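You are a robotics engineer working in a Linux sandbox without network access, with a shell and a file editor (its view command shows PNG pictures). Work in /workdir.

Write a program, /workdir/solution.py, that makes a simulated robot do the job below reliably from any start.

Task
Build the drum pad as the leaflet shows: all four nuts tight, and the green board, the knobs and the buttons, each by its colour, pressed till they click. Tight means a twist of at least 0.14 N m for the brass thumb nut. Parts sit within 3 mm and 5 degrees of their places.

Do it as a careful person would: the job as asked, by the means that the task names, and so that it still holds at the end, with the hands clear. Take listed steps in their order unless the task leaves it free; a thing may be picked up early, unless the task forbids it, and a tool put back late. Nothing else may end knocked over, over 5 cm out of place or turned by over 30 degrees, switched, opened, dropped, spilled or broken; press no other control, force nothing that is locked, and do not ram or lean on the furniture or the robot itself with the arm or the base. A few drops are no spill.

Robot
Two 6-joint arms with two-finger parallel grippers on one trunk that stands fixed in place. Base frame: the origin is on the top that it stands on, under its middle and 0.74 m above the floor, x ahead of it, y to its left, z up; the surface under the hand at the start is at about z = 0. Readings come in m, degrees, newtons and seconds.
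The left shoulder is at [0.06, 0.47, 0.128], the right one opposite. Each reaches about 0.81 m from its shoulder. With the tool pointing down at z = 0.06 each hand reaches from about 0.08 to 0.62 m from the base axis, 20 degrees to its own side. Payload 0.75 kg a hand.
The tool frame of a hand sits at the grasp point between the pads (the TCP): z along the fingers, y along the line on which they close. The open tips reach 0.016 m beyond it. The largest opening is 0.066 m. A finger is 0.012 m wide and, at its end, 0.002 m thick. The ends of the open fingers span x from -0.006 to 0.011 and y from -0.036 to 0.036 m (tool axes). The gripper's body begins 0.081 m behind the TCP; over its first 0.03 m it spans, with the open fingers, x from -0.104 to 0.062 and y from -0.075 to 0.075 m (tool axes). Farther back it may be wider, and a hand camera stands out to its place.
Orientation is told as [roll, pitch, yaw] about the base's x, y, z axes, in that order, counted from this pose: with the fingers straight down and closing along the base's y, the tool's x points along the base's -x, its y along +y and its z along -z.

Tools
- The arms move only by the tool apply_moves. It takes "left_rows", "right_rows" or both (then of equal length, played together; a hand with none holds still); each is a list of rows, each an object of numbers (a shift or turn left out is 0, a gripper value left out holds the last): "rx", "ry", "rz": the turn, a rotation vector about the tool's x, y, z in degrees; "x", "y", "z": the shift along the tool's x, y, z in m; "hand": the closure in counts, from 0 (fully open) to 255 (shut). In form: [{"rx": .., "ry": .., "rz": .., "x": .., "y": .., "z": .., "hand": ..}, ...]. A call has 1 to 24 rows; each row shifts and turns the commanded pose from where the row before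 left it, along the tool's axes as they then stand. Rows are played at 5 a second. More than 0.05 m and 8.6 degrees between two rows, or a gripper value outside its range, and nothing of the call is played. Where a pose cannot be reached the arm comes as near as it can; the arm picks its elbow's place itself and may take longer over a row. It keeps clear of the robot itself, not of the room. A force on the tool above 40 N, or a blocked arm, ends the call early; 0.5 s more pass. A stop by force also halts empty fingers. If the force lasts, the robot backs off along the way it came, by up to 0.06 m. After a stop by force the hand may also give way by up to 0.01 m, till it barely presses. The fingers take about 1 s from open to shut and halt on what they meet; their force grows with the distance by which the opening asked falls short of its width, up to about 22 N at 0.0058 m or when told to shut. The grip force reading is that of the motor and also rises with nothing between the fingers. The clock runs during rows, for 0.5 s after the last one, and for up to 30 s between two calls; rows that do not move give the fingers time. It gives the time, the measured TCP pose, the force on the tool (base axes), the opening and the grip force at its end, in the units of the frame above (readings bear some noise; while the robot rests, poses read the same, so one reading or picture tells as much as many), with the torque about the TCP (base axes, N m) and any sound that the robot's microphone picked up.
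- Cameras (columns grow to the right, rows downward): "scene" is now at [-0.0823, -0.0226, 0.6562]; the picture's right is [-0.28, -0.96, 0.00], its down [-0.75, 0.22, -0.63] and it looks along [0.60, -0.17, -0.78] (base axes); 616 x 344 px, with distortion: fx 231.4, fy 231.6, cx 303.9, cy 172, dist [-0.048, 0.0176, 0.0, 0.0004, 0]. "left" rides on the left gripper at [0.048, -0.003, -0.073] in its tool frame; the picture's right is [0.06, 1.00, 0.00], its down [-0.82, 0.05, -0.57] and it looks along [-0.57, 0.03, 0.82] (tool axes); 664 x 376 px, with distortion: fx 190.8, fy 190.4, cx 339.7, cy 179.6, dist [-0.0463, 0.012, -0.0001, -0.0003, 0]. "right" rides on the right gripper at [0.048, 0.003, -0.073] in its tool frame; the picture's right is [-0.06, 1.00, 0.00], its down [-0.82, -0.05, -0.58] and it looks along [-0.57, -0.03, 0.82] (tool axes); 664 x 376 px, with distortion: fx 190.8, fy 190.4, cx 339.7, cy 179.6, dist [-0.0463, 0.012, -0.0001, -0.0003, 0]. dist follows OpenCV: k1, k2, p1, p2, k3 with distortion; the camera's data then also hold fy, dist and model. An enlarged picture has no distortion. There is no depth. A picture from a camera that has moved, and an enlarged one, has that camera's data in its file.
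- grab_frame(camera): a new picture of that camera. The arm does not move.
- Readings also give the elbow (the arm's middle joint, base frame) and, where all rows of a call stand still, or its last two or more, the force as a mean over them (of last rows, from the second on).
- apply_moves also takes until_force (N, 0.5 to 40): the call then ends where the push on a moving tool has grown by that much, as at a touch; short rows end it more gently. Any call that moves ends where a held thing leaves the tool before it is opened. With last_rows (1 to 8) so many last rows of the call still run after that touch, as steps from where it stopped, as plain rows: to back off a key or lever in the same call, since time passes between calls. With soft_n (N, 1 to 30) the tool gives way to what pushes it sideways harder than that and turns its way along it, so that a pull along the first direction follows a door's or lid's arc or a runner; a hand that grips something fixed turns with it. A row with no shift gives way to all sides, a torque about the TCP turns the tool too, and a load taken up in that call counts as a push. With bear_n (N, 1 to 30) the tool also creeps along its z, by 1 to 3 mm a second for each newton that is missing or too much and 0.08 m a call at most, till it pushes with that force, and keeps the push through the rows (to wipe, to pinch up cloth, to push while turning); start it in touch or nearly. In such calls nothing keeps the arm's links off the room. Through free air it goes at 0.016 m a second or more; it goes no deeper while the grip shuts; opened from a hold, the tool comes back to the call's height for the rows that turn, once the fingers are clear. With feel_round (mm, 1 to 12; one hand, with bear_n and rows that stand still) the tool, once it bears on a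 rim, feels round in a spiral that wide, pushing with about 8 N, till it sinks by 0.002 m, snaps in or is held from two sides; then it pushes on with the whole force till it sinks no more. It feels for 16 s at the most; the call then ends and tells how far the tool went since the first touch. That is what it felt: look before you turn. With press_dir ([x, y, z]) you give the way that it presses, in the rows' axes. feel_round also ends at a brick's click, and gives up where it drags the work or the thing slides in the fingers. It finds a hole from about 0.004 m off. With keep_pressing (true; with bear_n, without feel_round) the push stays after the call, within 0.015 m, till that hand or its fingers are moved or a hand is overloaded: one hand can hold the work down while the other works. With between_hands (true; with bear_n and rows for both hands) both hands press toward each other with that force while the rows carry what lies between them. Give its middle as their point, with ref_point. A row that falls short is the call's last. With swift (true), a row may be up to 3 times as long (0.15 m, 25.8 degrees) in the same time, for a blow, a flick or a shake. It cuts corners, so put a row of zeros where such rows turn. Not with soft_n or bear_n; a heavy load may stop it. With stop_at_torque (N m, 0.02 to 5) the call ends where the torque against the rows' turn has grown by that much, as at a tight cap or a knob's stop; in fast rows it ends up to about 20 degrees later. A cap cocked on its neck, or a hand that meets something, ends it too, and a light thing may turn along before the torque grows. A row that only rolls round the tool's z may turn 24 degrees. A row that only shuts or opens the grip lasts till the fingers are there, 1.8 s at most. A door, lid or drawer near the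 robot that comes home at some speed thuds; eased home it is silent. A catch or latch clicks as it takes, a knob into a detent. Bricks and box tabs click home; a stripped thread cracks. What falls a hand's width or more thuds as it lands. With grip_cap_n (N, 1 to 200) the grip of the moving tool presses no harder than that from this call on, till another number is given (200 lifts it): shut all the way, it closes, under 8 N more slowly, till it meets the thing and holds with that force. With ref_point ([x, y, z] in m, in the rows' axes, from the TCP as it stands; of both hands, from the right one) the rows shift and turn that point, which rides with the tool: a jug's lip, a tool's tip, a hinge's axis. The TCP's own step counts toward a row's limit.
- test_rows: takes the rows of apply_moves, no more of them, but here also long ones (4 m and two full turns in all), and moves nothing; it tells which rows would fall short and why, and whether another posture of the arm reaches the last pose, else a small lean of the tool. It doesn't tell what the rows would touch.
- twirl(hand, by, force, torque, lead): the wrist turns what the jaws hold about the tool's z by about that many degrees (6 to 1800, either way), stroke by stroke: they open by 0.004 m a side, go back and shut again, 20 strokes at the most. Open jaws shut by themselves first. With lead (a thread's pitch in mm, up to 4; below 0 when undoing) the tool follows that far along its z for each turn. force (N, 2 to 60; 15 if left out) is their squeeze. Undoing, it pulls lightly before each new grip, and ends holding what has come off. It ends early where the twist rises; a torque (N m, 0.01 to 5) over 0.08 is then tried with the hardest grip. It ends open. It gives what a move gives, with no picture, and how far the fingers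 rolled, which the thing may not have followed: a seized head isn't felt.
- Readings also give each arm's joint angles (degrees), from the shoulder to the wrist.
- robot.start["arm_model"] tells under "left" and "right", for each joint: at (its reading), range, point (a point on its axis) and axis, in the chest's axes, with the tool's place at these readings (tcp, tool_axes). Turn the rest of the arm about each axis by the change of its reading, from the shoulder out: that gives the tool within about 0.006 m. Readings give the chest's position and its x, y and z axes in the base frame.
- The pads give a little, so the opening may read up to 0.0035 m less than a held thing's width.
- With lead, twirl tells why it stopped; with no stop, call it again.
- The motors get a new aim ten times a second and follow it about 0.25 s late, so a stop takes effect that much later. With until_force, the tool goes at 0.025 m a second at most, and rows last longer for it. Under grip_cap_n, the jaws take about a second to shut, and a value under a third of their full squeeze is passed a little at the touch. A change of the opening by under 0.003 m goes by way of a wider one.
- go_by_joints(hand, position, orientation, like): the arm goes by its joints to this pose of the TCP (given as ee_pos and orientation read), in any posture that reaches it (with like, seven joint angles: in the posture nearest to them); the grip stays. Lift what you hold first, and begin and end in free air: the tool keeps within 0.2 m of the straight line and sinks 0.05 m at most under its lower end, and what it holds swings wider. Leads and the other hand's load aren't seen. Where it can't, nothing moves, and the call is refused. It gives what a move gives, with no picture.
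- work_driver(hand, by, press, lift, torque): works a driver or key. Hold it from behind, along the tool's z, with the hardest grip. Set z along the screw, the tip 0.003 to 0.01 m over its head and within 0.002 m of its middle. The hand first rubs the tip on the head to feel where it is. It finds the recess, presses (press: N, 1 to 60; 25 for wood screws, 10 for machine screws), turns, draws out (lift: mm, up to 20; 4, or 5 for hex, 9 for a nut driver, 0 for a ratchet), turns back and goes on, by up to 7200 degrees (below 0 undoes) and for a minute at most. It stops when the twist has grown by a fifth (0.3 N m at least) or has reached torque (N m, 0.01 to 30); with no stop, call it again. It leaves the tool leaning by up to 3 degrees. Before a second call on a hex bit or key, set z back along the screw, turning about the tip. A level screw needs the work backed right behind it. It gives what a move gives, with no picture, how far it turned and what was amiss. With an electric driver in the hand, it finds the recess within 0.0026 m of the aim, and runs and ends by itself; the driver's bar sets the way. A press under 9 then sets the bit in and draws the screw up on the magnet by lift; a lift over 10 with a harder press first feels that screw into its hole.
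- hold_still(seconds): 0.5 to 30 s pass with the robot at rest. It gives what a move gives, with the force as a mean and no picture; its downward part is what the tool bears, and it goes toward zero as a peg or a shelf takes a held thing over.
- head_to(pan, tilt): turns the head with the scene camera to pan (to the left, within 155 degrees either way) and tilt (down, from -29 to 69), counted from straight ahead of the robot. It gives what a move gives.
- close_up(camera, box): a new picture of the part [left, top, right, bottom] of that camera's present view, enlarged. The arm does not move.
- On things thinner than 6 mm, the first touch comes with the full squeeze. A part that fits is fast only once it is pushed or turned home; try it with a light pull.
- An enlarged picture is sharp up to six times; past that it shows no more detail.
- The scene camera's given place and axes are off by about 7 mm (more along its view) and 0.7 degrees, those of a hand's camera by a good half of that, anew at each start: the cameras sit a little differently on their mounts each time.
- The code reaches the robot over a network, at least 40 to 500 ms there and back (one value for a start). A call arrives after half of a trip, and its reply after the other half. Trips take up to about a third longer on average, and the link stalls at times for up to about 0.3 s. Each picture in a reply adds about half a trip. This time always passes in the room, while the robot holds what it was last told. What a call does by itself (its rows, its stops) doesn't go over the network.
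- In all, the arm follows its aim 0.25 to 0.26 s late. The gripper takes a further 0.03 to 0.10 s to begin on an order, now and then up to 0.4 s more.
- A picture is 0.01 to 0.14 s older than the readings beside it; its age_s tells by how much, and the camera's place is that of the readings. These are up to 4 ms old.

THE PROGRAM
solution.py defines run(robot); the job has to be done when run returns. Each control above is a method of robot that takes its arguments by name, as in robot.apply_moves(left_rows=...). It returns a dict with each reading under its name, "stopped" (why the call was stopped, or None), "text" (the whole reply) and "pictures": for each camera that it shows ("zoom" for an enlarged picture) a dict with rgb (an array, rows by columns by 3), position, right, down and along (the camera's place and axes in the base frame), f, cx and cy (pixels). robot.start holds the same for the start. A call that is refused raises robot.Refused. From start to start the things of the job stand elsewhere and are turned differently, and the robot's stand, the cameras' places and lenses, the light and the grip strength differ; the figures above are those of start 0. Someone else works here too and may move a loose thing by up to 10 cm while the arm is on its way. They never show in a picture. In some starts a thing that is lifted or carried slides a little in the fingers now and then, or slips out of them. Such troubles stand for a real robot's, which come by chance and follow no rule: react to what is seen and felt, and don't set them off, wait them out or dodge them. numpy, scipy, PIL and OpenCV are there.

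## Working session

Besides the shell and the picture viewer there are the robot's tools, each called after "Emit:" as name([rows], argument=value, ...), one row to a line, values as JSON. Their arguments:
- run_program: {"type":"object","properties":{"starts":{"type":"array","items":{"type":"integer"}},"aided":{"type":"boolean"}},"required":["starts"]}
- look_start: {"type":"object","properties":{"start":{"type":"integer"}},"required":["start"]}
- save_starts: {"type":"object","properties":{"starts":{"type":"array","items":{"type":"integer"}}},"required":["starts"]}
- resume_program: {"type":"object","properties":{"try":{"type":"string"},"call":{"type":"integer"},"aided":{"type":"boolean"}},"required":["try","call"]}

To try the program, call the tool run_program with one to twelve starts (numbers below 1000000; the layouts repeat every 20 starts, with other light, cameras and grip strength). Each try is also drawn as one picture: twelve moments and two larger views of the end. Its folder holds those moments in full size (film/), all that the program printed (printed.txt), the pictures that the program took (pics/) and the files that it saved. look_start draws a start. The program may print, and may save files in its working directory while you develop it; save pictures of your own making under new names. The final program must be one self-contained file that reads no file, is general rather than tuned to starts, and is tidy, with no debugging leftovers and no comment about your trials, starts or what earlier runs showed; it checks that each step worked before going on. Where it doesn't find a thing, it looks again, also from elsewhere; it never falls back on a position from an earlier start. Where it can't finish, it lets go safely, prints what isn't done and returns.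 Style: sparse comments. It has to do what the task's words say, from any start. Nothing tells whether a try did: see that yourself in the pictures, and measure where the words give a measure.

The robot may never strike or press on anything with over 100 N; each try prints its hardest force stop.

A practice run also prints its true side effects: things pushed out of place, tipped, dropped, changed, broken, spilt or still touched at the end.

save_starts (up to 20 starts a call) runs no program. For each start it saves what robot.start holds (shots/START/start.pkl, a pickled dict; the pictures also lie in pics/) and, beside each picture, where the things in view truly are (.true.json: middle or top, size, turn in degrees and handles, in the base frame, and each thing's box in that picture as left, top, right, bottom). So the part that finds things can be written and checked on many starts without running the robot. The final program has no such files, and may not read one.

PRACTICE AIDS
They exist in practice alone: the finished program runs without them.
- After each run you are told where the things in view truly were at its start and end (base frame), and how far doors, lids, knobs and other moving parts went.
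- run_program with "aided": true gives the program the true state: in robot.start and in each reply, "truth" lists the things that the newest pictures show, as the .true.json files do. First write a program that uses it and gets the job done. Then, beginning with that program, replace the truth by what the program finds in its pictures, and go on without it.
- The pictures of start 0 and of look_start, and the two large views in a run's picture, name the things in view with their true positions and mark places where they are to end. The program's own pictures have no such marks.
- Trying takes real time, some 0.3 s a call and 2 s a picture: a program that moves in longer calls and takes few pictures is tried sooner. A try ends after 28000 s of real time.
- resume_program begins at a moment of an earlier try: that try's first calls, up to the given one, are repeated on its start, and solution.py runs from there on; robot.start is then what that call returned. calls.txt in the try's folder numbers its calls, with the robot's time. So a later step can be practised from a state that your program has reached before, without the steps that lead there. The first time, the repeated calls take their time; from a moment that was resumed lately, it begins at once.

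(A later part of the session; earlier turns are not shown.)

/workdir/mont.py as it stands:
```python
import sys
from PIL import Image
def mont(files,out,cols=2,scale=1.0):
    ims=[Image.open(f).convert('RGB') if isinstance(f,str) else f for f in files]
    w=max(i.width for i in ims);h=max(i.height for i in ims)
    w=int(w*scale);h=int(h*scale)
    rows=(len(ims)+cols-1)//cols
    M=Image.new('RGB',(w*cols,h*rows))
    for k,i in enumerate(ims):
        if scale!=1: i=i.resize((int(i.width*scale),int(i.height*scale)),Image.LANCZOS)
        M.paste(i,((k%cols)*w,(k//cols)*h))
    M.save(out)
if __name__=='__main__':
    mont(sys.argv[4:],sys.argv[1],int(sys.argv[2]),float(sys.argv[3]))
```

```bash
cd /workdir && cat src/i_find.py src/j_plan.py src/j_wrench.py
```

```text
# ---------------------------------------------------------------- finding parts in pictures

LIKELY, CERTAIN = 0.39, 0.55


def edge_field(pic):
    """At each pixel the direction of the edge there, as a doubled angle, fading out where it is faint."""
    gx, gy = slopes(pic.lab)
    field = np.dstack([(gx * gx - gy * gy).sum(2), 2 * (gx * gy).sum(2)])
    field *= (~pic.hidden / (np.linalg.norm(field, axis=2) + 6.0))[..., None]
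    return cv2.GaussianBlur(field, (0, 0), 0.8)


def best_shift(pic, field, shape, T, reach):
    """How well a shape matches within reach pixels of pose T, and the pose at which it does."""
    _, uv, normal, _, _, weight = traced(pic, shape, inv(pic.cam) @ T)
    corner = np.clip(uv.round().astype(int) - reach, 0, pic.w - 2 * reach - 1)
    windows = np.lib.stride_tricks.sliding_window_view(field, (2 * reach + 1,) * 2, (0, 1))[corner[:, 1], corner[:, 0]]
    doubled = np.stack([normal[:, 0] ** 2 - normal[:, 1] ** 2, 2 * normal[:, 0] * normal[:, 1]], 1)
    match = np.tensordot(np.float32(doubled * weight[:, None]), windows, 2) / (weight.sum() + 12)
    v, u = np.unravel_index(match.argmax(), match.shape)
    return match[v, u], shifted(T, pic.cam[:3, :2] @ [u - reach, v - reach] * norm(T[:3, 3] - pic.cam[:3, 3]) / pic.f[0])


def silhouette(pic, hulls):
    mask = np.zeros((pic.h, pic.w), np.uint8)
    for hull in hulls:
        cv2.fillConvexPoly(mask, cv2.convexHull(np.int32(pic.pixels(hull).round())), 1)
    return mask > 0


def refine(pic, kind, pose, prior, blocks=()):
    """Fits a part near a pose, first by its colour's edges and then by any."""
    views, centre, cover = [(pic, pic.cam)], frame(None, kind.middle), Edges(blocks=blocks).at(inv(pose))
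    rough = fit(views, (kind.shape + cover).at(inv(centre)), pose @ centre, prior, [4, 3, 2.5])
    found = fit(views, (kind.plain + cover).at(inv(centre)), pose @ centre, prior, [2, 1.5, 1.5], guess=rough.pose)
    return Part(kind, found.pose @ inv(centre), found.share * found.count / (found.count + 10))


def patch_of(pic, kind, point, slack, blocks, detail=1.0):
    """The part of a picture round a place where a part may be, less what the blocks hide of it."""
    patch = pic.patch(point, kind.radius + slack + 6 * kind.grain, kind.grain / detail)
    eye = patch.cam[:3, 3]
    sightline = np.linspace(point, eye, 40)
    blocks = [b for b in blocks if distance([b], sightline).min() < kind.radius + slack + 0.01]
    if blocks:
        X = apply(patch.cam, patch.rays(np.dstack(np.mgrid[:patch.h, :patch.w][::-1])) * norm(point - eye))
        patch.hidden |= ndimage.binary_dilation(behind(blocks, X.reshape(-1, 3), eye).reshape(patch.h, patch.w))
    return patch


def locate(pic, kind, point, slack, bench, known=None):
    """The part of this kind that best explains the picture within slack of a point.

    A known part is sought more thoroughly, and is more readily taken to lie as it did.
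    """
    patch = patch_of(pic, kind, point, slack, bench.walls + (bench.part_blocks([known]) if known else []))
    field, eye, tries = edge_field(patch), patch.cam[:3, 3], []
    for tilt in kind.rests + ((25, 50, 130, 155) if known and not kind.folds else ()):
        poses = [kind.at(R, eye + (point - eye) * (eye[2] - bench.level(point) - kind.height(R)) / (eye[2] - point[2]))
                 for R in kind.attitudes([tilt])]
        tries += sorted((best_shift(patch, field, kind.shape, T, int(slack / kind.grain)) for T in poses), key=lambda t: -t[0])[:2]
    best = max(match for match, _ in tries)
    if best < 0.25:
        return Part(kind, tries[0][1])

    def fitted(poses):
        return [judged(patch, field, refine(patch, kind, T, spread((10, 10, 8 if known or kind.folds else 2), 15))) for T in poses]

    def credit(part):
        same = bool(known and known.examined and angle_between(part.pose[:3, 2], known.pose[:3, 2]) < 20 * DEG)
        return part.merit + 0.04 * same + 0.01 * np.cos(part.tilt) - 0.003 * min(12, *abs(part.tilt / DEG - np.array(kind.rests)))

    parts = fitted(T for match, T in tries if match > 0.65 * best)
    for _ in range(2 if known else 0):
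        part = max(parts, key=credit)
        poses = [kind.at(rot(heading(a) * 14 * DEG) @ part.pose[:3, :3], part.middle) for a in np.arange(6) * 60 * DEG]
        parts += fitted(best_shift(patch, field, kind.shape, T, 4)[1] for T in poses + [part.pose])
    max(parts, key=credit).__dict__.update(patch=patch, match=best, rivals=parts)  #dbg
    return max(parts, key=credit)


def judged(patch, field, part):
    """Rates a fitted part by the directions of the picture's edges as well, and by its colour."""
    kind = part.kind
    inside = silhouette(patch, [apply(part.pose, hull) for hull in kind.hulls])
    shown = inside & ~patch.hidden
    coloured = kind.colour(to_lab(patch.rgb)[shown]).sum() / max(shown.sum(), 0.6 * inside.sum(), 1)
    part.merit = (part.merit + best_shift(patch, field, kind.shape, part.pose, 0)[0]) / 2 * min(coloured / kind.coloured, 1)
    return part


def rested(pic, part, bench):
    """Refits a part in more detail, as lying still on the bench if it nearly does."""
    kind, R = part.kind, part.pose[:3, :3]
    slant = min(np.array(kind.rests) * DEG - part.tilt, key=abs)
    lies = abs(slant) < (3 if kind.folds else 11) * DEG
    pose = kind.at(rot(unit(np.cross(EZ, R[:, 2])) * slant * lies) @ R, part.middle)
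    steps = np.linspace(-5, 5, 51)[:, None] * MM * unit(part.middle - pic.cam[:3, 3])
    gaps = np.abs(distance(bench.floors, apply(pose, kind.corners) + steps[:, None]).min(1))
    touches = gaps.min() < 0.2 * MM
    prior = spread((3, 3, pic.height_doubt / MM if touches else 3), (0.5, 0.5, 5) if lies and not kind.folds else 5)
    patch = patch_of(pic, kind, part.middle, 0.004, bench.walls, 1.7)
    return refine(patch, kind, shifted(pose, steps[gaps.argmin()] * touches), prior).pose


def near_pose(pic, kind, poses, prior, blocks=(), slack=0.006):
    """The part as found within slack of one of these poses."""
    patch = patch_of(pic, kind, apply(poses[0], kind.middle), slack, [])
    field = edge_field(patch)
    tries = [best_shift(patch, field, kind.shape + Edges(blocks=blocks).at(inv(T)), T, int(slack / kind.grain)) for T in poses]
    rough = max((refine(patch, kind, T, prior, blocks) for T in poses[:1] + [T for _, T in tries]), key=lambda part: part.merit)
    fine = refine(patch_of(pic, kind, rough.middle, 0.004, [], 1.7), kind, rough.pose, prior, blocks)
    return Part(kind, fine.pose, rough.merit)


class TopView:
    """Pictures laid together on a level grid at the height of the parts."""

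    def __init__(self, pics, centre, radius):
        self.pics, self.grain = pics, 1.8 * MM
        n = int(radius / self.grain)
        self.grid = centre + np.dstack([*np.mgrid[-n:n + 1, -n:n + 1], np.zeros((2 * n + 1,) * 2)]) * self.grain
        self.lab, self.source = np.zeros(self.grid.shape, np.float32), np.zeros(self.grid.shape[:2], int)
        best = np.full(self.source.shape, -np.inf)
        for k, pic in enumerate(pics):
            uv = pic.pixels(self.grid)
            margin = np.minimum(uv, [pic.w, pic.h] - uv).min(2)
            better = margin > best
            self.lab[better], self.source[better], best[better] = sample(pic.lab, uv)[better], k, margin[better]

    def spots(self, kind, tone, radius):
        """Places of a kind's colour that stand out from nearly all sides, the clearest first, each with its picture."""
        size = radius * MM / self.grain
        skip = int(size / 6) + 1
        lab, size = self.lab[::skip, ::skip], size / skip
        like = np.float32(kind.colour(lab))
        value = np.float32(lab @ unit(tone)) if tone else 50 * like
        outer = cv2.GaussianBlur(value, (0, 0), size / 4)
        around = [np.roll(outer, np.int32(np.round(1.8 * size * heading(a)[:2])), (0, 1)) for a in np.arange(8) * 45 * DEG]
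        lead = cv2.GaussianBlur(value, (0, 0), size / 2) - np.sort(around, 0)[-3:].mean(0)
        lead *= cv2.GaussianBlur(like, (0, 0), size / 2 + 1) > 0.06
        peaks = np.argwhere((lead == ndimage.maximum_filter(lead, int(2 * size) + 5)) & (lead > 2.5))
        for i, j in peaks[np.argsort(-lead[tuple(peaks.T)])] * skip:
            if self.pics[self.source[i, j]].sees(self.grid[i, j]):
                yield self.pics[self.source[i, j]], self.grid[i, j]

    def clutter(self, bench):
        """Points that cover whatever large thing lies on the bare bench, at a guess of its height."""
        bare = (np.abs(self.grid[..., :2]) > np.add(MAT_HALF, 12) * MM).any(2)
        odd = bare & (np.linalg.norm(self.lab[..., 1:] - np.median(self.lab[bare][:, 1:], 0), axis=2) > 13)
        depth = (ndimage.distance_transform_edt(ndimage.binary_closing(odd, iterations=3)) * self.grain)[::8, ::8]
        points = self.grid[::8, ::8] * [1, 1, 0] + EZ * np.minimum(depth + 0.015, 0.06)[..., None]
        points = points[depth > 0.02]
        return points[~behind(bench.walls, points * [1, 1, 0] + 0.01 * EZ, self.pics[0].cam[:3, 3])]


def search(pics, kinds, centre, radius, bench, patience=5):
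    """The loose parts of these kinds that the pictures show round a place."""
    view, fixed, found = TopView(pics, centre, radius), [part for part in bench.parts if part not in bench.loose()], []
    for kind in kinds:
        wanted, tried = kind.count - sum(part.kind is kind for part in fixed), []
        taken = [b for part in fixed + [p for p in found if p.merit > CERTAIN] for b in part.blocks()]
        rows = [[(pic, point) for pic, point in islice(view.spots(kind, *cue), 40) if distance(taken, point) > 0.004
                 and not behind(bench.walls, point[None] + 0.015 * EZ, pic.cam[:3, 3])[0]][:wanted + patience] for cue in kind.cues]
        for pic, point in filter(None, chain(*zip_longest(*rows))):
            certain = [part for part in found if part.kind is kind and part.merit > CERTAIN]
            if len(certain) >= wanted:
                break
            if all(norm((point - other)[:2]) > 0.5 * kind.radius for other in tried + [part.middle for part in certain]):
                tried.append(point)
                part = locate(pic, kind, point, 0.45 * kind.radius + 0.008, bench)
                if part.merit > LIKELY and not any(part.overlaps(other) for other in certain + fixed):
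                    found.append(part)
    kept = []
    for part in sorted(found, key=lambda p: -p.merit):
        if sum(other.kind is part.kind for other in kept + fixed) < part.kind.count and not any(part.overlaps(other) for other in kept):
            kept.append(part)
    return kept


# ---------------------------------------------------------------- choosing grips

PAD = np.array([3, 0, 12]) * MM
HOVER, DETOUR = 0.045, 8
SET_DOWN_LEANS = np.arange(-33, 46, 3) * DEG


def cheapest(options, further):
    """The best of some pairs of a cost and a choice, where a further cost is dear to work out."""
    best = (np.inf, None)
    for cost, choice in sorted(options, key=lambda option: option[0]):
        if cost >= best[0]:
            break
        best = min(best, (cost + further(choice), choice), key=lambda option: option[0])
    return best


def raised(T, height):
    """A tool pose drawn back upward, but only along the faces of its fingers."""
    return shifted(T, unit(EZ - T[:3, 1] * T[2, 1]) * height)


def strain(arm, T, hover):
    """The cost of a pose for the arm's joints."""
    q, above = arm.solve(T), arm.solve(raised(T, hover))
    leeway = min(arm.leeway(q), arm.leeway(above)) / DEG
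    if leeway < 1 or norm(q - above) > 40 * DEG:
        return np.inf
    q = np.abs(q) / DEG
    return max(0, 20 - leeway) / 10 + (q[3] / 50) ** 2 + max(0, 30 - q[4]) / 10 + (q[5] / 110) ** 2


def crowding(T, width, bench, part):
    """The cost of how near the open hand comes to other things on its way down to a pose."""
    points, berth = hand_points(width)
    X = np.array([apply(raised(T, height), points) for height in (0, 0.012, 0.03)])
    blocks = [b for b in bench.walls + bench.part_blocks([part]) if b is not bench.floors[-1]]
    room = (distance(within(blocks, X, 0.02), X) - berth).min() / MM
    if room < 0 or (distance(bench.floors, X[0]) - berth).min() < 0:
        return np.inf
    apart = bench.clutter[:, None] - X[0][berth > 0.002]
    sunk = apart[..., 2][np.linalg.norm(apart[..., :2], axis=2) < 0.025].max(initial=-0.01) / MM + 10
    return max(0, 7 - room) ** 2 / 12 + sunk / 8


def grip_pose(point, turn, lean):
    """The tool's pose in a part's frame."""
    return frame(turn_z(turn) @ turn_y(np.pi - lean), point) @ frame(None, -PAD)


def way_in(arm, part, in_hand, width, seat):
    """The cost and the tool pose with which an arm best brings a held part to its seat."""
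    n, pose = part.kind.folds or 24, shifted(seat.pose(arm.bench), EZ * seat.drop)
    poses = [pose @ frame(turn_z(2 * np.pi * k / n)) @ inv(in_hand) for k in range(n)]
    return cheapest([(strain(arm, T, seat.entry + 0.018), T) for T in poses], lambda T: crowding(T, width + 0.009, arm.bench, part))


def falls_to(kind, in_hand, lean):
    """The lean of the tool that matches how a held part comes to rest, when it is let go at this lean."""
    while True:
        leans = lean + np.array([0, -3, 3]) * DEG
        k = np.argmin([kind.height(turn_y(np.pi - a) @ in_hand[:3, :3]) for a in leans])
        if k == 0:
            return lean
        lean = leans[k]


def righting(kind, in_hand):
    """The cost and the tool's lean with which a held part is set down most nearly upright, and its tilt then."""
    options = [(np.inf, 0, 0)]
    for lean in SET_DOWN_LEANS:
        low, high = (falls_to(kind, in_hand, lean + d * DEG) for d in (-12, 12))
        if abs(low - high) < 7 * DEG and abs(low - lean) < 31 * DEG:
            tilt = angle_between(turn_y(np.pi - low) @ in_hand[:3, 2], EZ)
            options.append((5 * tilt + ((low - lean) / (12 * DEG)) ** 2 + ((lean - 6 * DEG) / (36 * DEG)) ** 4, lean, tilt))
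    return min(options)


class Grip:
    def __init__(self, arm, pose, width, spare, key):
        self.arm, self.pose, self.width, self.opening, self.key = arm, pose, width, width + spare, key


def grips(arm, part):
    """The ways for an arm to take a part, each with its cost for the joints and the hold."""
    for k, (width, turn, point) in enumerate(part.kind.grips):
        if turn is None:
            downhill = inv(part.pose)[:3, :3] @ (heading(arm.bearing(part.middle)) if part.tilt % np.pi < 0.1 else EZ)
            turns = np.arctan2(downhill[1], downhill[0]) + np.arange(18) * 20 * DEG
        else:
            turns = np.array([turn, turn + 180]) * DEG
        tips = np.array([(x, s * (width / 2 + 0.006), 0.016) for x in (-0.002, 0.0095) for s in (1, -1)])
        points, berth = hand_points(width)
        for lean in range(-180, 180, 5):
            for a in turns:
                T = part.pose @ grip_pose(point, a, lean * DEG)
                if T[2, 2] > -0.68 or abs(T[2, 1]) > 0.5:
                    continue
                cost = strain(arm, T, HOVER) + 2 * k + (T[2, 1] / 0.35) ** 2 + ((-T[2, 0] - 0.15) / 0.55) ** 4
                if cost < np.inf:
                    lift = max(0, 1.5 * MM + max(arm.bench.level(tip) - tip[2] for tip in apply(T, tips)))
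                    if lift < 0.005 and distance(part.blocks(), apply(T, points[berth > 0.002])).min() > 0.008:
                        for spare, extra in ((0.012, 0), (0.006, 2)):
                            yield cost + extra + 200 * lift, Grip(arm, raised(T, lift), width, spare, (arm, k, lean, a * bool(part.kind.folds)))


def best_grip(arms, part, seat):
    """The grip that brings a part to its seat at least cost, if need be by setting it down on the way."""
    bench, onward = arms[0].bench, {}

    def further(grip):
        if grip.key not in onward:
            arm, k, lean, turn = grip.key
            in_hand = inv(grip_pose(part.kind.grips[k][2], turn, lean * DEG))
            cost, _, tilt = righting(part.kind, in_hand)
            staged = DETOUR + cost if tilt < max(part.tilt - 20 * DEG, 10 * DEG) else np.inf
            direct = way_in(arm, part, in_hand, grip.width, seat)[0] if -30 <= lean <= 40 else np.inf
            onward[grip.key] = min(staged, direct + ((lean - 13) / 20) ** 2)
        return onward[grip.key] + (crowding(grip.pose, grip.opening, bench, part) if onward[grip.key] < np.inf else 0)

    options = []
    for arm in arms:
        now = arm.pose
        there = norm(now[:3, 3] - part.middle) < 0.09
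        for cost, grip in grips(arm, part):
            swing = norm(offset(grip.pose, now)[3:]) / (20 * DEG) if there else 1
            options.append((cost + min(swing, 1) + arm.parked, grip))
    cost, grip = cheapest(options, further)
    say("grip", part.kind.name, cost, grip and (grip.key[0].side, *grip.key[1:], round(onward[grip.key], 1), round(grip.opening - grip.width, 3)), grip and grip.arm.solve(grip.pose) / DEG)  #dbg
    return grip


def way_down(arm, part, taker):
    """The tool pose for setting a held part on a free spot of the mat, from where taker can go on."""
    bench, kind = arm.bench, part.kind
    _, lean, tilt = righting(kind, part.in_hand)
    spots = np.array([(x, y, MAT_TOP) for x in range(-135, 140, 30) for y in range(-300, 301, 30)]) * MM
    room = distance(bench.walls + bench.floors[2:] + bench.part_blocks([part]), spots + 0.008 * EZ) - kind.radius
    far = sum(np.maximum(np.linalg.norm((spots - a.shoulder)[:, :2], axis=1) - 0.5, 0) for a in {arm, arm if tilt > 0.3 else taker})
    costs = 40 * far + 3 * np.linalg.norm(spots - part.middle, axis=1) + (np.maximum(0.05 - room, 0) / 0.02) ** 2
    options = []
    for k in np.argsort(np.where(room > 0.012, costs, np.inf))[:25]:
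        for turn in np.arange(-150, 151, 30) * DEG:
            T = arm.over(spots[k], lean, turn)
            pose = T @ part.in_hand
            T = shifted(T, spots[k] + EZ * kind.height(pose[:3, :3]) - apply(pose, kind.middle))
            options.append((costs[k] + strain(arm, T, HOVER), (T, turn)))

    def further(choice):
        T, turn = choice
        cost = crowding(T, arm.width + 0.014, bench, part)
        if tilt < 0.3 or cost == np.inf:
            return cost
        again = [arm.over(apply(T, PAD), a * DEG, turn + np.pi * ((a > 0) == (lean > 0))) @ frame(None, -PAD) for a in (42, -30)]
        return cost + cheapest([(strain(arm, P, HOVER), P) for P in again], lambda P: crowding(P, arm.width + 0.014, bench, part))[0]

    cost, choice = cheapest(options, further)
    say("way down", cost, lean / DEG, tilt / DEG, choice and choice[0][:3, 3] / MM, choice and arm.solve(choice[0]) / DEG)  #dbg
    if choice is None:
        raise Trouble("there is no room to set the %s down" % kind.name)
    return choice[0]


# ---------------------------------------------------------------- turning a thumb nut

TIGHT, SWING, NUT_GAP = 0.14, 158 * DEG, 0.031
NUT_SEATED = (CASE_TOP + PLATE_THICK) * MM


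class Wrench:
    """Runs a nut down its stud and tightens it. drags are the twists read while it runs freely."""

    def __init__(self, arm, nut, stud):
        self.arm, self.nut, self.stud = arm, nut, stud * [1, 1, 0]
        self.drags = [0.1]

    @property
    def gap(self):
        return self.nut.pose[2, 3] - NUT_SEATED

    def tips(self):
        return self.stud + EZ * (NUT_SEATED + max(2.4 * MM, self.gap))

    def pose(self, height):
        """The most upright pose in reach, wound back for a stroke."""
        for lean in np.arange(16) * DEG:
            T = self.arm.over(self.tips() + EZ * (height + 0.007), lean) @ frame(turn_z(-150 * DEG), -0.009 * EZ)
            if self.arm.solve(T)[2] > 20 * DEG:
                return T
        raise Trouble("the nut is out of reach")

    def measure(self):
        arm, nut = self.arm, self.nut
        arm.look()
        pic = arm.zoom(nut.middle, 0.02)
        seen = near_pose(pic, NUT, [frame(None, self.stud + EZ * nut.pose[2, 3])], spread((0.3, 0.3, 2), 1))
        say("nut", seen.merit, (seen.pose[:3, 3] - self.stud) / MM, seen.tilt / DEG, versus(seen, pic))  #dbg
        if seen.merit < 0.3 or norm(seen.pose[:2, 3] - self.stud[:2]) > 0.004:
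            raise Trouble("the nut isn't on its stud")
        nut.pose = frame(None, seen.pose[:3, 3])

    def take(self, off_axis, squeeze):
        arm = self.arm
        arm.settle(self.nut.pose[:3, 3] * [1, 1, 0] + EZ * (self.tips()[2] + 0.007), (off_axis, 0, 0.009), 0.7 * MM, 3)
        arm.play([], 0, grip_cap_n=squeeze)
        if abs(arm.width - 0.021) > 0.002:
            raise Trouble("the fingers missed the nut")

    def turn(self, angle, limit):
        """Returns the twist beyond the drag."""
        arm = self.arm
        stopped = arm.roll(angle, stop_at_torque=limit)["stopped"]
        say("  turn", angle / DEG, "twist %.3f" % arm.twist, arm.width / MM, apply(inv(arm.pose), self.nut.middle) / MM, arm.q[5] / DEG, nut_truth(self.stud))  #dbg
        if arm.width < 0.017:
            raise Trouble("the fingers slid off the nut")
        return limit if stopped else arm.twist - np.median(self.drags)

    def wind_back(self, to):
        arm = self.arm
        arm.play([], NUT_GAP, grip_cap_n=200)
        if not arm.tracked:
            arm.regain_track()
        arm.roll(to - arm.q[5])

    def stroke(self):
        """One swing of the wrist, in short steps once the nut nears the plate. Tells whether it has met it."""
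        if self.gap > 2.2 * MM:
            self.take(0, 12)
            if self.gap > 4 * MM:
                self.arm.creep(self.arm.pose[:3, 3] - EZ * MM, free=False)
            steps = [SWING - self.arm.q[5]]
        else:
            self.take(MM, 200)
            steps = [2 * SWING / 7] * 7
        for angle in steps:
            if self.turn(angle, 0.12 if len(steps) == 1 else 0.3) > 0.06:
                return True
            self.drags.append(self.arm.twist)
        return False

    def tug(self):
        """Turns till the fingers slip. They take the nut off-centre, as it then walks across them."""
        self.take(4.5 * MM, 200)
        return [self.turn(14 * DEG, 0.4) for _ in range(3)]

    def tighten(self):
        arm = self.arm
        arm.travel(self.pose(0.03), NUT_GAP + 0.004)
        self.measure()
        arm.slide(self.pose(0.014), self.pose(0.002), pace=0.008, rest=2)
        twists = []
        for _ in range(24):
            if twists and max(twists[-3:]) > 0.05:
                twists += self.tug()
            else:
                twists = [0.06] * self.stroke()
            self.wind_back(-SWING)
            self.measure()
            if len(twists) > 6 and (np.mean(sorted(twists)[-4:]) > TIGHT + 0.03 or len(twists) > 18):
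                break
        arm.rise(0.03)
        say("twists", np.array(twists) * 100, np.median(self.drags))  #dbg
        if len(twists) < 7 or np.mean(sorted(twists)[-3:]) < TIGHT or self.gap > 2 * MM:
            raise Trouble("the nut isn't tight")
```

```bash
cd /workdir && cat dbg.py dev.py tmp/w.py tmp/res.py tmp/v.py; ls runs | tail -30; ls tmp; df -h /workdir | tail -1
```

```text
import pickle as _pk, time as _tm, os as _os
np.set_printoptions(precision=2, suppress=True, linewidth=200)
U6 = np.r_[[MM] * 3, [DEG] * 3]
class _D: c = None; back = None; t = 0.0; n = 0; truth = {}; log = None; txt = None; robot = None; echo = False
def _fmt(v):
    if isinstance(v, (float, np.floating)): return '%.2f' % v
    if isinstance(v, np.ndarray): return '[' + ' '.join('%.1f' % x for x in v.ravel()) + ']'
    return str(v)
def say(*a):
    s = '%d %.0f ' % (_D.n, _D.t) + ' '.join(map(_fmt, a))
    if _D.txt: _D.txt.write(s + '\n'); _D.txt.flush()
    elif _D.echo: print(s)
def note(*a):
    if _D.log: _pk.dump((_D.n,) + a, _D.log); _D.log.flush()
def extra(r):
    return ' | '.join(l for l in r['text'].splitlines() if not l.startswith(('t:', 'left_', 'right_', 'chest', 'head pan')) and 'joints allow' not in l)
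def note_picture(pic, arm=None, found=None):
    pic.n = _D.n
    note('pic', dict(cam=pic.cam, side=arm and arm.side, q=arm and arm.q, mount=arm and arm.mount, width=arm and arm.width,
                     hidden=None if pic.hidden is None else cv2.imencode('.png', pic.hidden.astype(np.uint8))[1],
                     found=found and (found.pose, found.info, found.share, found.count), error=arm and arm.error, base=arm and arm.bench.base))
def note_move(arm, reply): note('move', dict(side=arm.side, command=arm.command, q=arm.q, tracked=arm.tracked, force=arm.force, pose=arm.pose))
def note_follow(arm, last): note('follow', dict(side=arm.side, goal=last, way=arm.way, qc=arm.link.angles(arm.command), q=arm.q, tracked=arm.tracked, held=arm.held and arm.held.kind.name))
class Spy:
    def __init__(s, robot):
        s._r, s.start, s.Refused = robot, robot.start, robot.Refused
        _D.log, _D.txt, _D.robot = open('log.pkl', 'wb'), open('say.txt', 'w'), s
        _D.truth = robot.start.get('truth')
        if robot.start.get('t', 1) > 0:
            path = open('/workdir/tmp/resume%s' % _os.getcwd().split('start')[-1].split('_')[0]).read()
            _D.back = open(path, 'rb'); s.start, _D.n, _D.t = _pk.load(_D.back)
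        note('start', s.start)
        pl = [t['centre'] for t in s.start.get('truth') or [] if t['name'] == 'top plate']
        if pl: _D.c = np.array([pl[0][0], pl[0][1] - .232, 0])
    def __getattr__(s, name):
        f = getattr(s._r, name)
        def g(**k):
            _D.n += 1
            r = f(**k)
            _D.t = r.get('t', _D.t)
            if r.get('truth'): _D.truth = r['truth']
            note('call', name, k, {a: b for a, b in r.items() if a != 'pictures'})
            if 't' in r and extra(r): say('   >', name, extra(r)[:400])
            return r
        return g

_NAMES = {'block battery': BATTERY, 'small loudspeaker': SPEAKER, 'top plate': PLATE, 'encoder board': BOARD, 'brass thumb nut': NUT, 'yellow arcade button': YELLOW_BUTTON,
          'green arcade button': GREEN_BUTTON, 'red arcade button': RED_BUTTON, 'blue arcade button': BLUE_BUTTON, 'encoder knob': KNOB}
def _near(kind, p):
    ts = [t for t in _D.truth or [] if _NAMES.get(t['name']) is kind]
    return min(ts, key=lambda t: norm(t['centre'] - _D.c - p)) if ts and _D.c is not None else None
def versus(part, pic):
    note('part', dict(kind=part.kind.name, pose=part.pose, pic=pic.n))
    t = _near(part.kind, part.middle)
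    return '' if t is None else 'ERR%s tilt %d/%d foot %.0f' % (_fmt((part.middle - t['centre'] + _D.c) / MM), part.tilt / DEG, t['tilt'], t['foot_top_z'][0] / MM)
def nut_truth(stud):
    t = _near(NUT, stud + EZ * .066)
    return '' if t is None else 'TRUE%s yaw %d tilt %d' % (_fmt((t['centre'] - _D.c) / MM), t['yaw'], t['tilt'])
def _table():
    g = {k: v for k, v in globals().items() if isinstance(v, (type, Kind))}
    g.update({'seat%d' % k: v for k, v in enumerate(SEATS)}); g['robot'] = _D.robot
    return g
def checkpoint(job, label):
    say('=====', label)
    if not _D.log: return
    ids = {id(v): k for k, v in _table().items()}
    for part in job.bench.parts + job.blanks + list(job.filled.values()): part.patch = part.rivals = None
    if job.head.whole: job.head.whole._lab = None
    class P(_pk.Pickler):
        def persistent_id(s, o): return ids.get(id(o))
    with open('check_%d.pkl' % _D.n, 'wb') as f:
        _pk.dump((_D.robot.start, _D.n, _D.t), f); P(f).dump(job)
    if _os.path.exists('/workdir/tmp/until') and label.startswith(open('/workdir/tmp/until').read().strip()): raise _D.robot.Refused('until')
def resumed(job, robot):
    if not _D.back: return job
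    class U(_pk.Unpickler):
        def persistent_load(s, k): return _table()[k]
    old = U(_D.back).load()
    for new, was in zip([job, job.bench, job.head] + job.arms, [old, old.bench, old.head] + old.arms):
        for k, v in new.__dict__.items(): was.__dict__.setdefault(k, v)
    return old
def _guard(f):
    def g(*a, **k):
        try: return f(*a, **k)
        except (Trouble, _D.robot.Refused): raise
        except Exception:
            import traceback; say('CRASH', traceback.format_exc()); raise Trouble('crash')
    return g
Job.fill, Job.recover = _guard(Job.fill), _guard(Job.recover)
import glob,json,pickle,sys,os
from PIL import Image
from mont import mont
for _f in sorted(glob.glob('/workdir/src/*.py')): exec(compile(open(_f).read(),_f,'exec'))
np.set_printoptions(precision=2,suppress=True,linewidth=200)
def loadpic(base):
    d=json.load(open(base+'.json'));d['rgb']=np.array(Image.open(base+'.png').convert('RGB'));return Picture(d)
def rect(P,cam,z,x0,x1,y0,y1,s=5,grid=10):
    xs=np.arange(x1,x0,-1/s);ys=np.arange(y1,y0,-1/s)
    X=np.stack(list(np.meshgrid(xs,ys,indexing='ij'))+[np.full((len(xs),len(ys)),z)],-1)*MM
    im=sample(P.rgb,P.project(apply(inv(cam),X))).copy()
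    im=(255*(im/255.)**.7).astype(np.uint8)
    for x in range(int(np.ceil(x0/grid))*grid,int(x1),grid):
        for y in range(int(np.ceil(y0/grid))*grid,int(y1),grid):
            cv2.circle(im,(int((y1-y)*s),int((x1-x)*s)),1,(255,0,255) if x and y else (0,255,0),-1)
        cv2.putText(im,str(x),(0,int((x1-x)*s)+4),0,.4,(255,255,0),1)
    for y in range(int(np.ceil(y0/grid))*grid,int(y1),grid): cv2.putText(im,str(y),(int((y1-y)*s)-10,10),0,.35,(255,255,0),1)
    return Image.fromarray(im)
def draw(pic,shape,T,s=2,im=None,col=(255,0,255)):
    im=cv2.resize(pic.rgb,None,fx=s,fy=s,interpolation=cv2.INTER_CUBIC) if im is None else np.array(im)
    X,uv,n,_,_,_=traced(pic,shape,T)
    for p in uv: cv2.circle(im,tuple(int(round(v*16)) for v in (p+.5)*s-.5),12,col,-1,cv2.LINE_AA,4)
    return Image.fromarray(im)
def label(im,t):
    a=np.array(im);cv2.putText(a,t,(4,16),0,.55,(0,0,0),3);cv2.putText(a,t,(4,16),0,.55,(255,255,0),1);return Image.fromarray(a)
def tune(build,x,sig,reaches,verbose=True):
    """build(x)-> list of (pic, shape in camera frame with fixed topology); x dict."""
    keys=list(sig);x0=np.array([x[k] for k in keys],float);S=np.array([sig[k] for k in keys],float)
    for reach in reaches:
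        base=build(x);G=[]
        for pic,sh in base:
            s2=Edges(sh.table.copy(),sh.blocks);s2.table[:,16]=np.arange(len(sh.table))
            X,uv,n,sl,tone,idx=traced(pic,s2,np.eye(4));idx=idx.astype(int)
            r,w=nearest_edges(pic,uv,n,tone,reach) if len(idx) else (np.zeros(0),)*2
            G.append((idx,sl,r,w*sh.table[idx,16]/(1+(r/(.4*reach))**2)**2))
        J=[]
        for k in keys:
            y=dict(x);y[k]+=1e-4
            J.append(np.concatenate([((b.table[g[0],:3]-a.table[g[0],:3])*g[1]).sum(1)/1e-4 for (_,a),(_,b),g in zip(base,build(y),G)]))
        J=np.array(J).T;r=np.concatenate([g[2] for g in G]);w=np.concatenate([g[3] for g in G])/(.4*reach)**2
        cur=np.array([x[k] for k in keys])
        d=np.linalg.solve(J.T@(J*w[:,None])+np.diag(1/S**2),J.T@(w*r)-(cur-x0)/S**2)
        for k,v in zip(keys,d):x[k]+=v
    if verbose:print('rms',round(np.sqrt((w*r*r).sum()/w.sum()),2),'in',round(float((w*(.4*reach)**2).mean()),2))
    return x
U6=np.r_[[MM]*3,[DEG]*3]
exec(open('/workdir/dbg.py').read())
def entries(run):
    f=open(f'/workdir/runs/{run}/log.pkl','rb');out=[]
    while True:
        try:out.append(pickle.load(f))
        except Exception:return out
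class Log:
    def __init__(s,run):
        s.run=run;s.E=entries(run);s.start=s.E[0][2]
        files=[f[:-4] for f in sorted(glob.glob(f'/workdir/runs/{run}/pics/*.png'),key=lambda f:int(os.path.basename(f).split('_')[0]))]
        ns=[e[0] for e in s.E if e[1]=='call' and e[2] in('grab_frame','close_up')]
        files=[f for f in files if not os.path.basename(f).startswith('000_')]
        s.files=dict(zip(ns,files[len(files)-len(ns):] if len(files)>len(ns) else files));s.meta={e[0]:e[2] for e in s.E if e[1]=='pic'}
        s.calls={e[0]:e[2:] for e in s.E if e[1]=='call'}
        pl=[t for t in s.start.get('truth') or [] if t['name']=='top plate']
        s.c=np.array([pl[0]['centre'][0],pl[0]['centre'][1]-.232,0]) if pl else None
    def pic(s,n):
        P=loadpic(s.files[n]);m=s.meta.get(n);P.n=n;P.run=s.run;P.truth=s.calls[n][2].get('truth');P.meta=m
        if m:
            P.cam=m['cam']
            if m['hidden'] is not None:P.hidden=cv2.imdecode(m['hidden'],0)>0
        return P
    def of(s,k):return [(e[0],)+e[2:] for e in s.E if e[1]==k]
def img(P,g=.8):return label(Image.fromarray((255*(P.rgb/255.)**g).astype(np.uint8)),str(getattr(P,'n','')))
def loadjob(run,n):
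    n=max(k for k in (int(f.split('check_')[1][:-4]) for f in glob.glob(f'/workdir/runs/{run}/check_*.pkl')) if k<=n)
    class R:Refused=KeyError
    _D.back=open(f'/workdir/runs/{run}/check_{n}.pkl','rb');R.start=pickle.load(_D.back)[0];_D.robot=R
    return resumed(Job(R),R)
"""python3 tmp/w.py cols scale RUN:n,n RUN:n  -> pictures with fitted parts"""
import sys;sys.path.insert(0,'/workdir')
from dev import *
ims=[]
for a in sys.argv[3:]:
    run,ns=a.split(':');L=Log(run.replace('_','_start'));P={v['pic']:v for n,v in L.of('part')}
    for n in map(int,ns.split(',')):
        p=L.pic(n);p.rgb=(255*(p.rgb/255.)**.75).astype(np.uint8);v=P.get(n)
        im=draw(p,[k for k in KINDS if k.name==v['kind']][0].shape,inv(p.cam)@v['pose'],1) if v else Image.fromarray(p.rgb)
        ims.append(label(im,'%s %d'%(run,n)))
mont(ims,'/workdir/tmp/a.png',int(sys.argv[1]),float(sys.argv[2]))
"""python3 tmp/res.py RUN CALL"""
import sys,glob
run,n=sys.argv[1],int(sys.argv[2])
n=max(k for k in (int(f.split('check_')[1][:-4]) for f in glob.glob(f'/workdir/runs/{run}/check_*.pkl')) if k<=n)
open('/workdir/tmp/resume'+run.split('start')[1],'w').write(f'/workdir/runs/{run}/check_{n}.pkl');print(run,n)
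import sys;sys.path.insert(0,'/workdir')
from dev import *
L=Log(sys.argv[1]);cols=int(sys.argv[2]);sc=float(sys.argv[3]);ns=[]
for a in sys.argv[4:]:
    if '-' in a:
        lo,hi=map(int,a.rstrip('z').split('-'));ns+=[n for n in L.files if lo<=n<=hi and (not a.endswith('z') or L.calls[n][0]=='close_up')]
    else:ns.append(int(a))
mont([img(L.pic(n)) for n in ns if n in L.files],'/workdir/tmp/a.png',cols,sc)
010_start14
010_start4
011_start14
012_start14
013_start14
014_start14
015_start14
016_start14
017_start14
018_start4
019_start40
019_start41
019_start42
019_start43
019_start44
019_start47
019_start48
019_start50
019_start51
019_start53
019_start55
019_start59
020_start55
020_start60
020_start61
020_start62
020_start63
020_start65
020_start67
020_start69
D.json
F0.pkl
F1.pkl
F10.pkl
F11.pkl
F12.pkl
F13.pkl
F14.pkl
F15.pkl
F16.pkl
F17.pkl
F2.pkl
F3.pkl
F4.pkl
F5.pkl
F6.pkl
F7.pkl
F8.pkl
F9.pkl
R.pkl
__pycache__
a.png
an.py
an2.py
an3.py
an4.py
arm.pkl
b.png
ba.py
col.py
d1.py
d2.py
d3.py
d4.py
d5.py
d6.py
data.py
fing.py
kin.py
l.py
leaf.py
mock.py
mock.txt
mock2.txt
model.py
p1.py
p2.py
parts.py
q.py
res.py
shapes.py
slack.py
studs.py
t1.py
until
v.py
w.py
/dev/vda        252G  3.1G   79G   4% /
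```

View /workdir/start0/pics/000_scene.png

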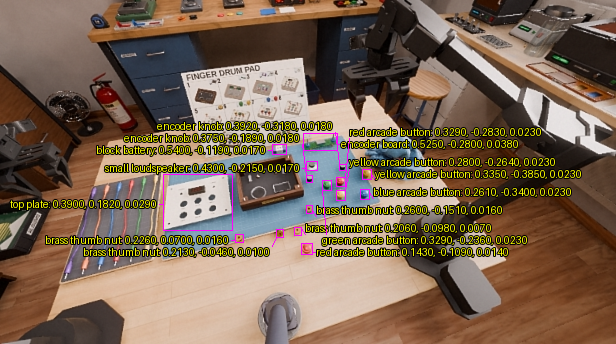

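```bash
cd /workdir && cat tmp/until; grep -n "=====" runs/020_start61/say.txt; awk '/===== placed back left nut/,0' runs/020_start61/say.txt | cut -c1-170 | grep -v " look " | head -120
```

```text
front left nut
1:0 0 ===== green board 0
36:60 77 ===== placed green board
45:70 90 ===== loudspeaker 0
67:92 116 ===== placed loudspeaker
68:92 116 ===== battery 0
90:114 146 ===== placed battery
91:114 146 ===== top plate 0
127:151 193 ===== placed top plate
128:151 193 ===== back left nut 0
150:174 223 ===== placed back left nut
173:209 279 ===== back left nut 1
176:219 286 ===== placed back left nut
228:287 361 ===== front left nut 0
174 223 ===== placed back left nut
177 228 nut 0.52 [0.8 0.8 61.2] 0.54 ERR[0.3 0.5 -1.3] tilt 0/0 foot 63
179 231   creep [1.0 1.3 -2.1] miss [0.4 0.0 -0.2]
181 236   turn 308.84 twist 0.069 20.90 [-0.1 1.3 7.7] 157.50 TRUE[65.0 85.0 69.0] yaw 24 tilt 0
185 240 nut 0.57 [1.1 0.6 60.9] 0.40 ERR[0.6 0.3 -1.6] tilt 0/0 foot 62
186 242   creep [2.1 -1.9 4.0] miss [0.0 -0.1 -0.2]
188 248   turn 316.36 twist 0.089 21.20 [-0.1 1.7 8.3] 157.17 TRUE[65.0 85.0 68.0] yaw 69 tilt 0
192 252 nut 0.56 [1.3 0.3 60.4] 0.25 ERR[0.8 0.0 -1.1] tilt 0/0 foot 61
193 253   creep [1.3 0.6 0.7] miss [0.9 -1.0 -0.8]
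194 255   creep [-0.9 1.0 0.8] miss [-0.4 0.5 -0.7]
196 259   turn 315.44 twist 0.082 20.90 [2.4 2.1 8.6] 157.19 TRUE[64.0 86.0 67.0] yaw 115 tilt 0
200 264 nut 0.55 [0.5 0.9 59.7] 0.45 ERR[1.9 -0.4 -0.8] tilt 0/0 foot 61
201 265   creep [1.1 -0.3 -0.5] miss [2.5 -1.0 -0.1]
202 266   creep [-2.5 1.0 0.1] miss [-0.8 -0.5 2.0]
203 268   creep [0.8 0.5 -2.0] miss [-2.7 1.5 -0.6]
205 274   turn 315.83 twist 0.144 20.90 [11.0 4.0 7.8] 157.47 TRUE[56.0 91.0 67.0] yaw 173 tilt 0
209 279 nut 0.44 [-5.5 3.8 61.9] 0.70 ERR[3.0 -2.4 1.4] tilt 0/0 foot 60
209 279 TROUBLE the nut isn't on its stud
209 279 ===== back left nut 1
213 286 case 0.76 [-4.6 2.9 0.0 0.0 -0.0 2.9]
219 286 note
219 286 ===== placed back left nut
222 293 nut 0.54 [1.4 0.1 59.2] 0.23 ERR[1.3 0.1 -1.3] tilt 0/0 foot 60
224 296   creep [1.1 1.8 -1.8] miss [-0.4 -0.2 0.0]
226 298   turn 45.14 twist 0.071 20.60 [3.5 2.0 9.7] -106.35 TRUE[56.0 91.0 66.0] yaw 136 tilt 0
227 299   turn 45.14 twist 0.086 20.60 [3.4 0.4 9.5] -61.40 TRUE[56.0 92.0 66.0] yaw 92 tilt 0
228 300   turn 45.14 twist 0.037 20.60 [1.6 0.3 9.5] -16.33 TRUE[55.0 93.0 66.0] yaw 47 tilt 0
229 301   turn 45.14 twist 0.043 20.60 [1.5 2.0 9.5] 29.24 TRUE[55.0 93.0 66.0] yaw 1 tilt 0
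230 302   turn 45.14 twist 0.073 20.60 [2.2 2.8 9.2] 74.18 TRUE[55.0 93.0 66.0] yaw -44 tilt 0
231 303   turn 45.14 twist 0.082 20.60 [3.3 3.0 9.0] 119.47 TRUE[55.0 93.0 66.0] yaw -89 tilt 0
232 304   turn 45.14 twist 0.076 20.60 [4.5 2.3 8.9] 164.50 TRUE[55.0 93.0 66.0] yaw -134 tilt 0
236 309 nut 0.57 [0.6 0.5 58.3] 0.83 ERR[1.5 -1.5 -1.2] tilt 0/0 foot 59
237 310   creep [1.0 0.4 1.9] miss [1.1 -0.2 -1.7]
238 312   creep [-1.1 0.2 1.7] miss [-0.7 1.7 -1.6]
239 313   creep [0.7 -1.7 1.6] miss [0.1 -0.3 0.7]
241 315   turn 45.14 twist 0.100 20.60 [1.0 1.0 11.6] -113.95 TRUE[55.0 93.0 66.0] yaw -179 tilt 0
242 316   turn 45.14 twist 0.094 20.60 [0.4 0.3 11.6] -68.95 TRUE[55.0 93.0 66.0] yaw 136 tilt 0
243 317   turn 45.14 twist 0.072 20.60 [-0.8 0.5 11.5] -23.93 TRUE[54.0 93.0 66.0] yaw 91 tilt 0
244 318   turn 45.14 twist 0.076 20.60 [-1.3 1.2 11.5] 21.61 TRUE[54.0 93.0 65.0] yaw 45 tilt 0
245 319   turn 45.14 twist 0.060 20.60 [-1.3 2.1 11.3] 66.41 TRUE[54.0 93.0 65.0] yaw 0 tilt 0
246 320   turn 45.14 twist 0.090 20.60 [-0.6 2.7 11.2] 111.59 TRUE[54.0 93.0 65.0] yaw -45 tilt 0
247 321   turn 45.14 twist 0.089 20.60 [0.7 2.7 11.0] 156.75 TRUE[54.0 93.0 65.0] yaw -90 tilt 0
251 325 nut 0.51 [0.4 0.4 57.9] 0.61 ERR[2.3 -1.5 -0.6] tilt 0/0 foot 59
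252 327   creep [1.2 2.6 -0.4] miss [0.8 -2.3 -1.1]
253 328   creep [-0.8 2.3 1.1] miss [-1.8 0.7 3.8]
254 329   creep [1.8 -0.7 -3.8] miss [-0.2 0.4 0.2]
256 331   turn 45.14 twist 0.035 20.90 [1.3 1.4 11.0] -112.75 TRUE[54.0 93.0 65.0] yaw -135 tilt 0
257 332   turn 45.14 twist 0.034 20.90 [1.0 0.4 10.8] -67.66 TRUE[54.0 93.0 65.0] yaw -179 tilt 0
258 333   turn 45.14 twist 0.039 20.90 [-0.1 0.3 11.0] -22.26 TRUE[54.0 93.0 65.0] yaw 136 tilt 0
259 334   turn 45.14 twist 0.050 20.90 [-0.9 0.8 11.1] 22.75 TRUE[54.0 93.0 65.0] yaw 91 tilt 0
260 335   turn 45.14 twist 0.102 20.90 [-1.1 1.9 10.9] 68.21 TRUE[54.0 93.0 65.0] yaw 45 tilt 0
261 336   turn 45.14 twist 0.097 20.90 [-0.7 2.7 10.6] 113.41 TRUE[54.0 93.0 65.0] yaw 0 tilt 0
262 337   turn 45.14 twist 0.214 20.60 [-0.4 2.6 10.6] 157.91 TRUE[54.0 93.0 64.0] yaw -40 tilt 0
266 342 nut 0.53 [0.6 0.5 57.0] 0.48 ERR[2.6 -1.4 -0.5] tilt 0/0 foot 58
267 344   creep [-2.2 3.7 0.9] miss [0.4 0.3 -0.5]
269 346   turn 14.00 twist 0.229 20.90 [5.6 1.9 11.7] -144.94 TRUE[54.0 93.0 64.0] yaw -52 tilt 0
270 347   turn 14.00 twist 0.160 20.60 [7.4 1.5 11.8] -130.81 TRUE[54.0 93.0 64.0] yaw -52 tilt 0
271 347   turn 14.00 twist 0.291 20.60 [9.2 1.0 11.7] -117.12 TRUE[54.0 93.0 64.0] yaw -55 tilt 0
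275 349 nut 0.57 [0.5 0.8 56.4] 0.37 ERR[2.5 -1.2 -1.1] tilt 0/0 foot 58
276 351   creep [2.5 -0.7 0.2] miss [0.2 0.1 -1.8]
277 352   creep [-0.2 -0.1 1.8] miss [-0.7 0.6 -0.8]
278 353   creep [0.7 -0.6 0.8] miss [-0.5 0.2 -0.4]
280 355   turn 14.00 twist 0.350 20.60 [7.0 1.8 13.1] -145.08 TRUE[54.0 93.0 64.0] yaw -59 tilt 0
281 356   turn 14.00 twist 0.176 20.60 [9.4 1.7 12.8] -130.76 TRUE[54.0 93.0 64.0] yaw -60 tilt 0
282 357   turn 14.00 twist 0.190 19.70 [12.0 1.3 12.9] -116.48 TRUE[54.0 93.0 64.0] yaw -60 tilt 0
286 359 nut 0.54 [0.6 0.4 56.5] 0.49 ERR[2.6 -1.6 -1.0] tilt 0/0 foot 58
287 361 twists [6.0 15.3 8.4 21.6 27.4 10.1 11.5] 0.08
287 361 ===== front left nut 0
```

```bash
cd /workdir && ls; grep -l twirl runs/*/calls.txt; grep -h -A3 -i "twirl" runs/*/printed.txt | cut -c1-300 | head -60
```

```text
__pycache__
build.py
dbg.py
dev.py
exp
mont.py
pics
runs
shots
solution.py
src
start0
tmp
runs/010_start14/calls.txt
runs/010_start4/calls.txt
```

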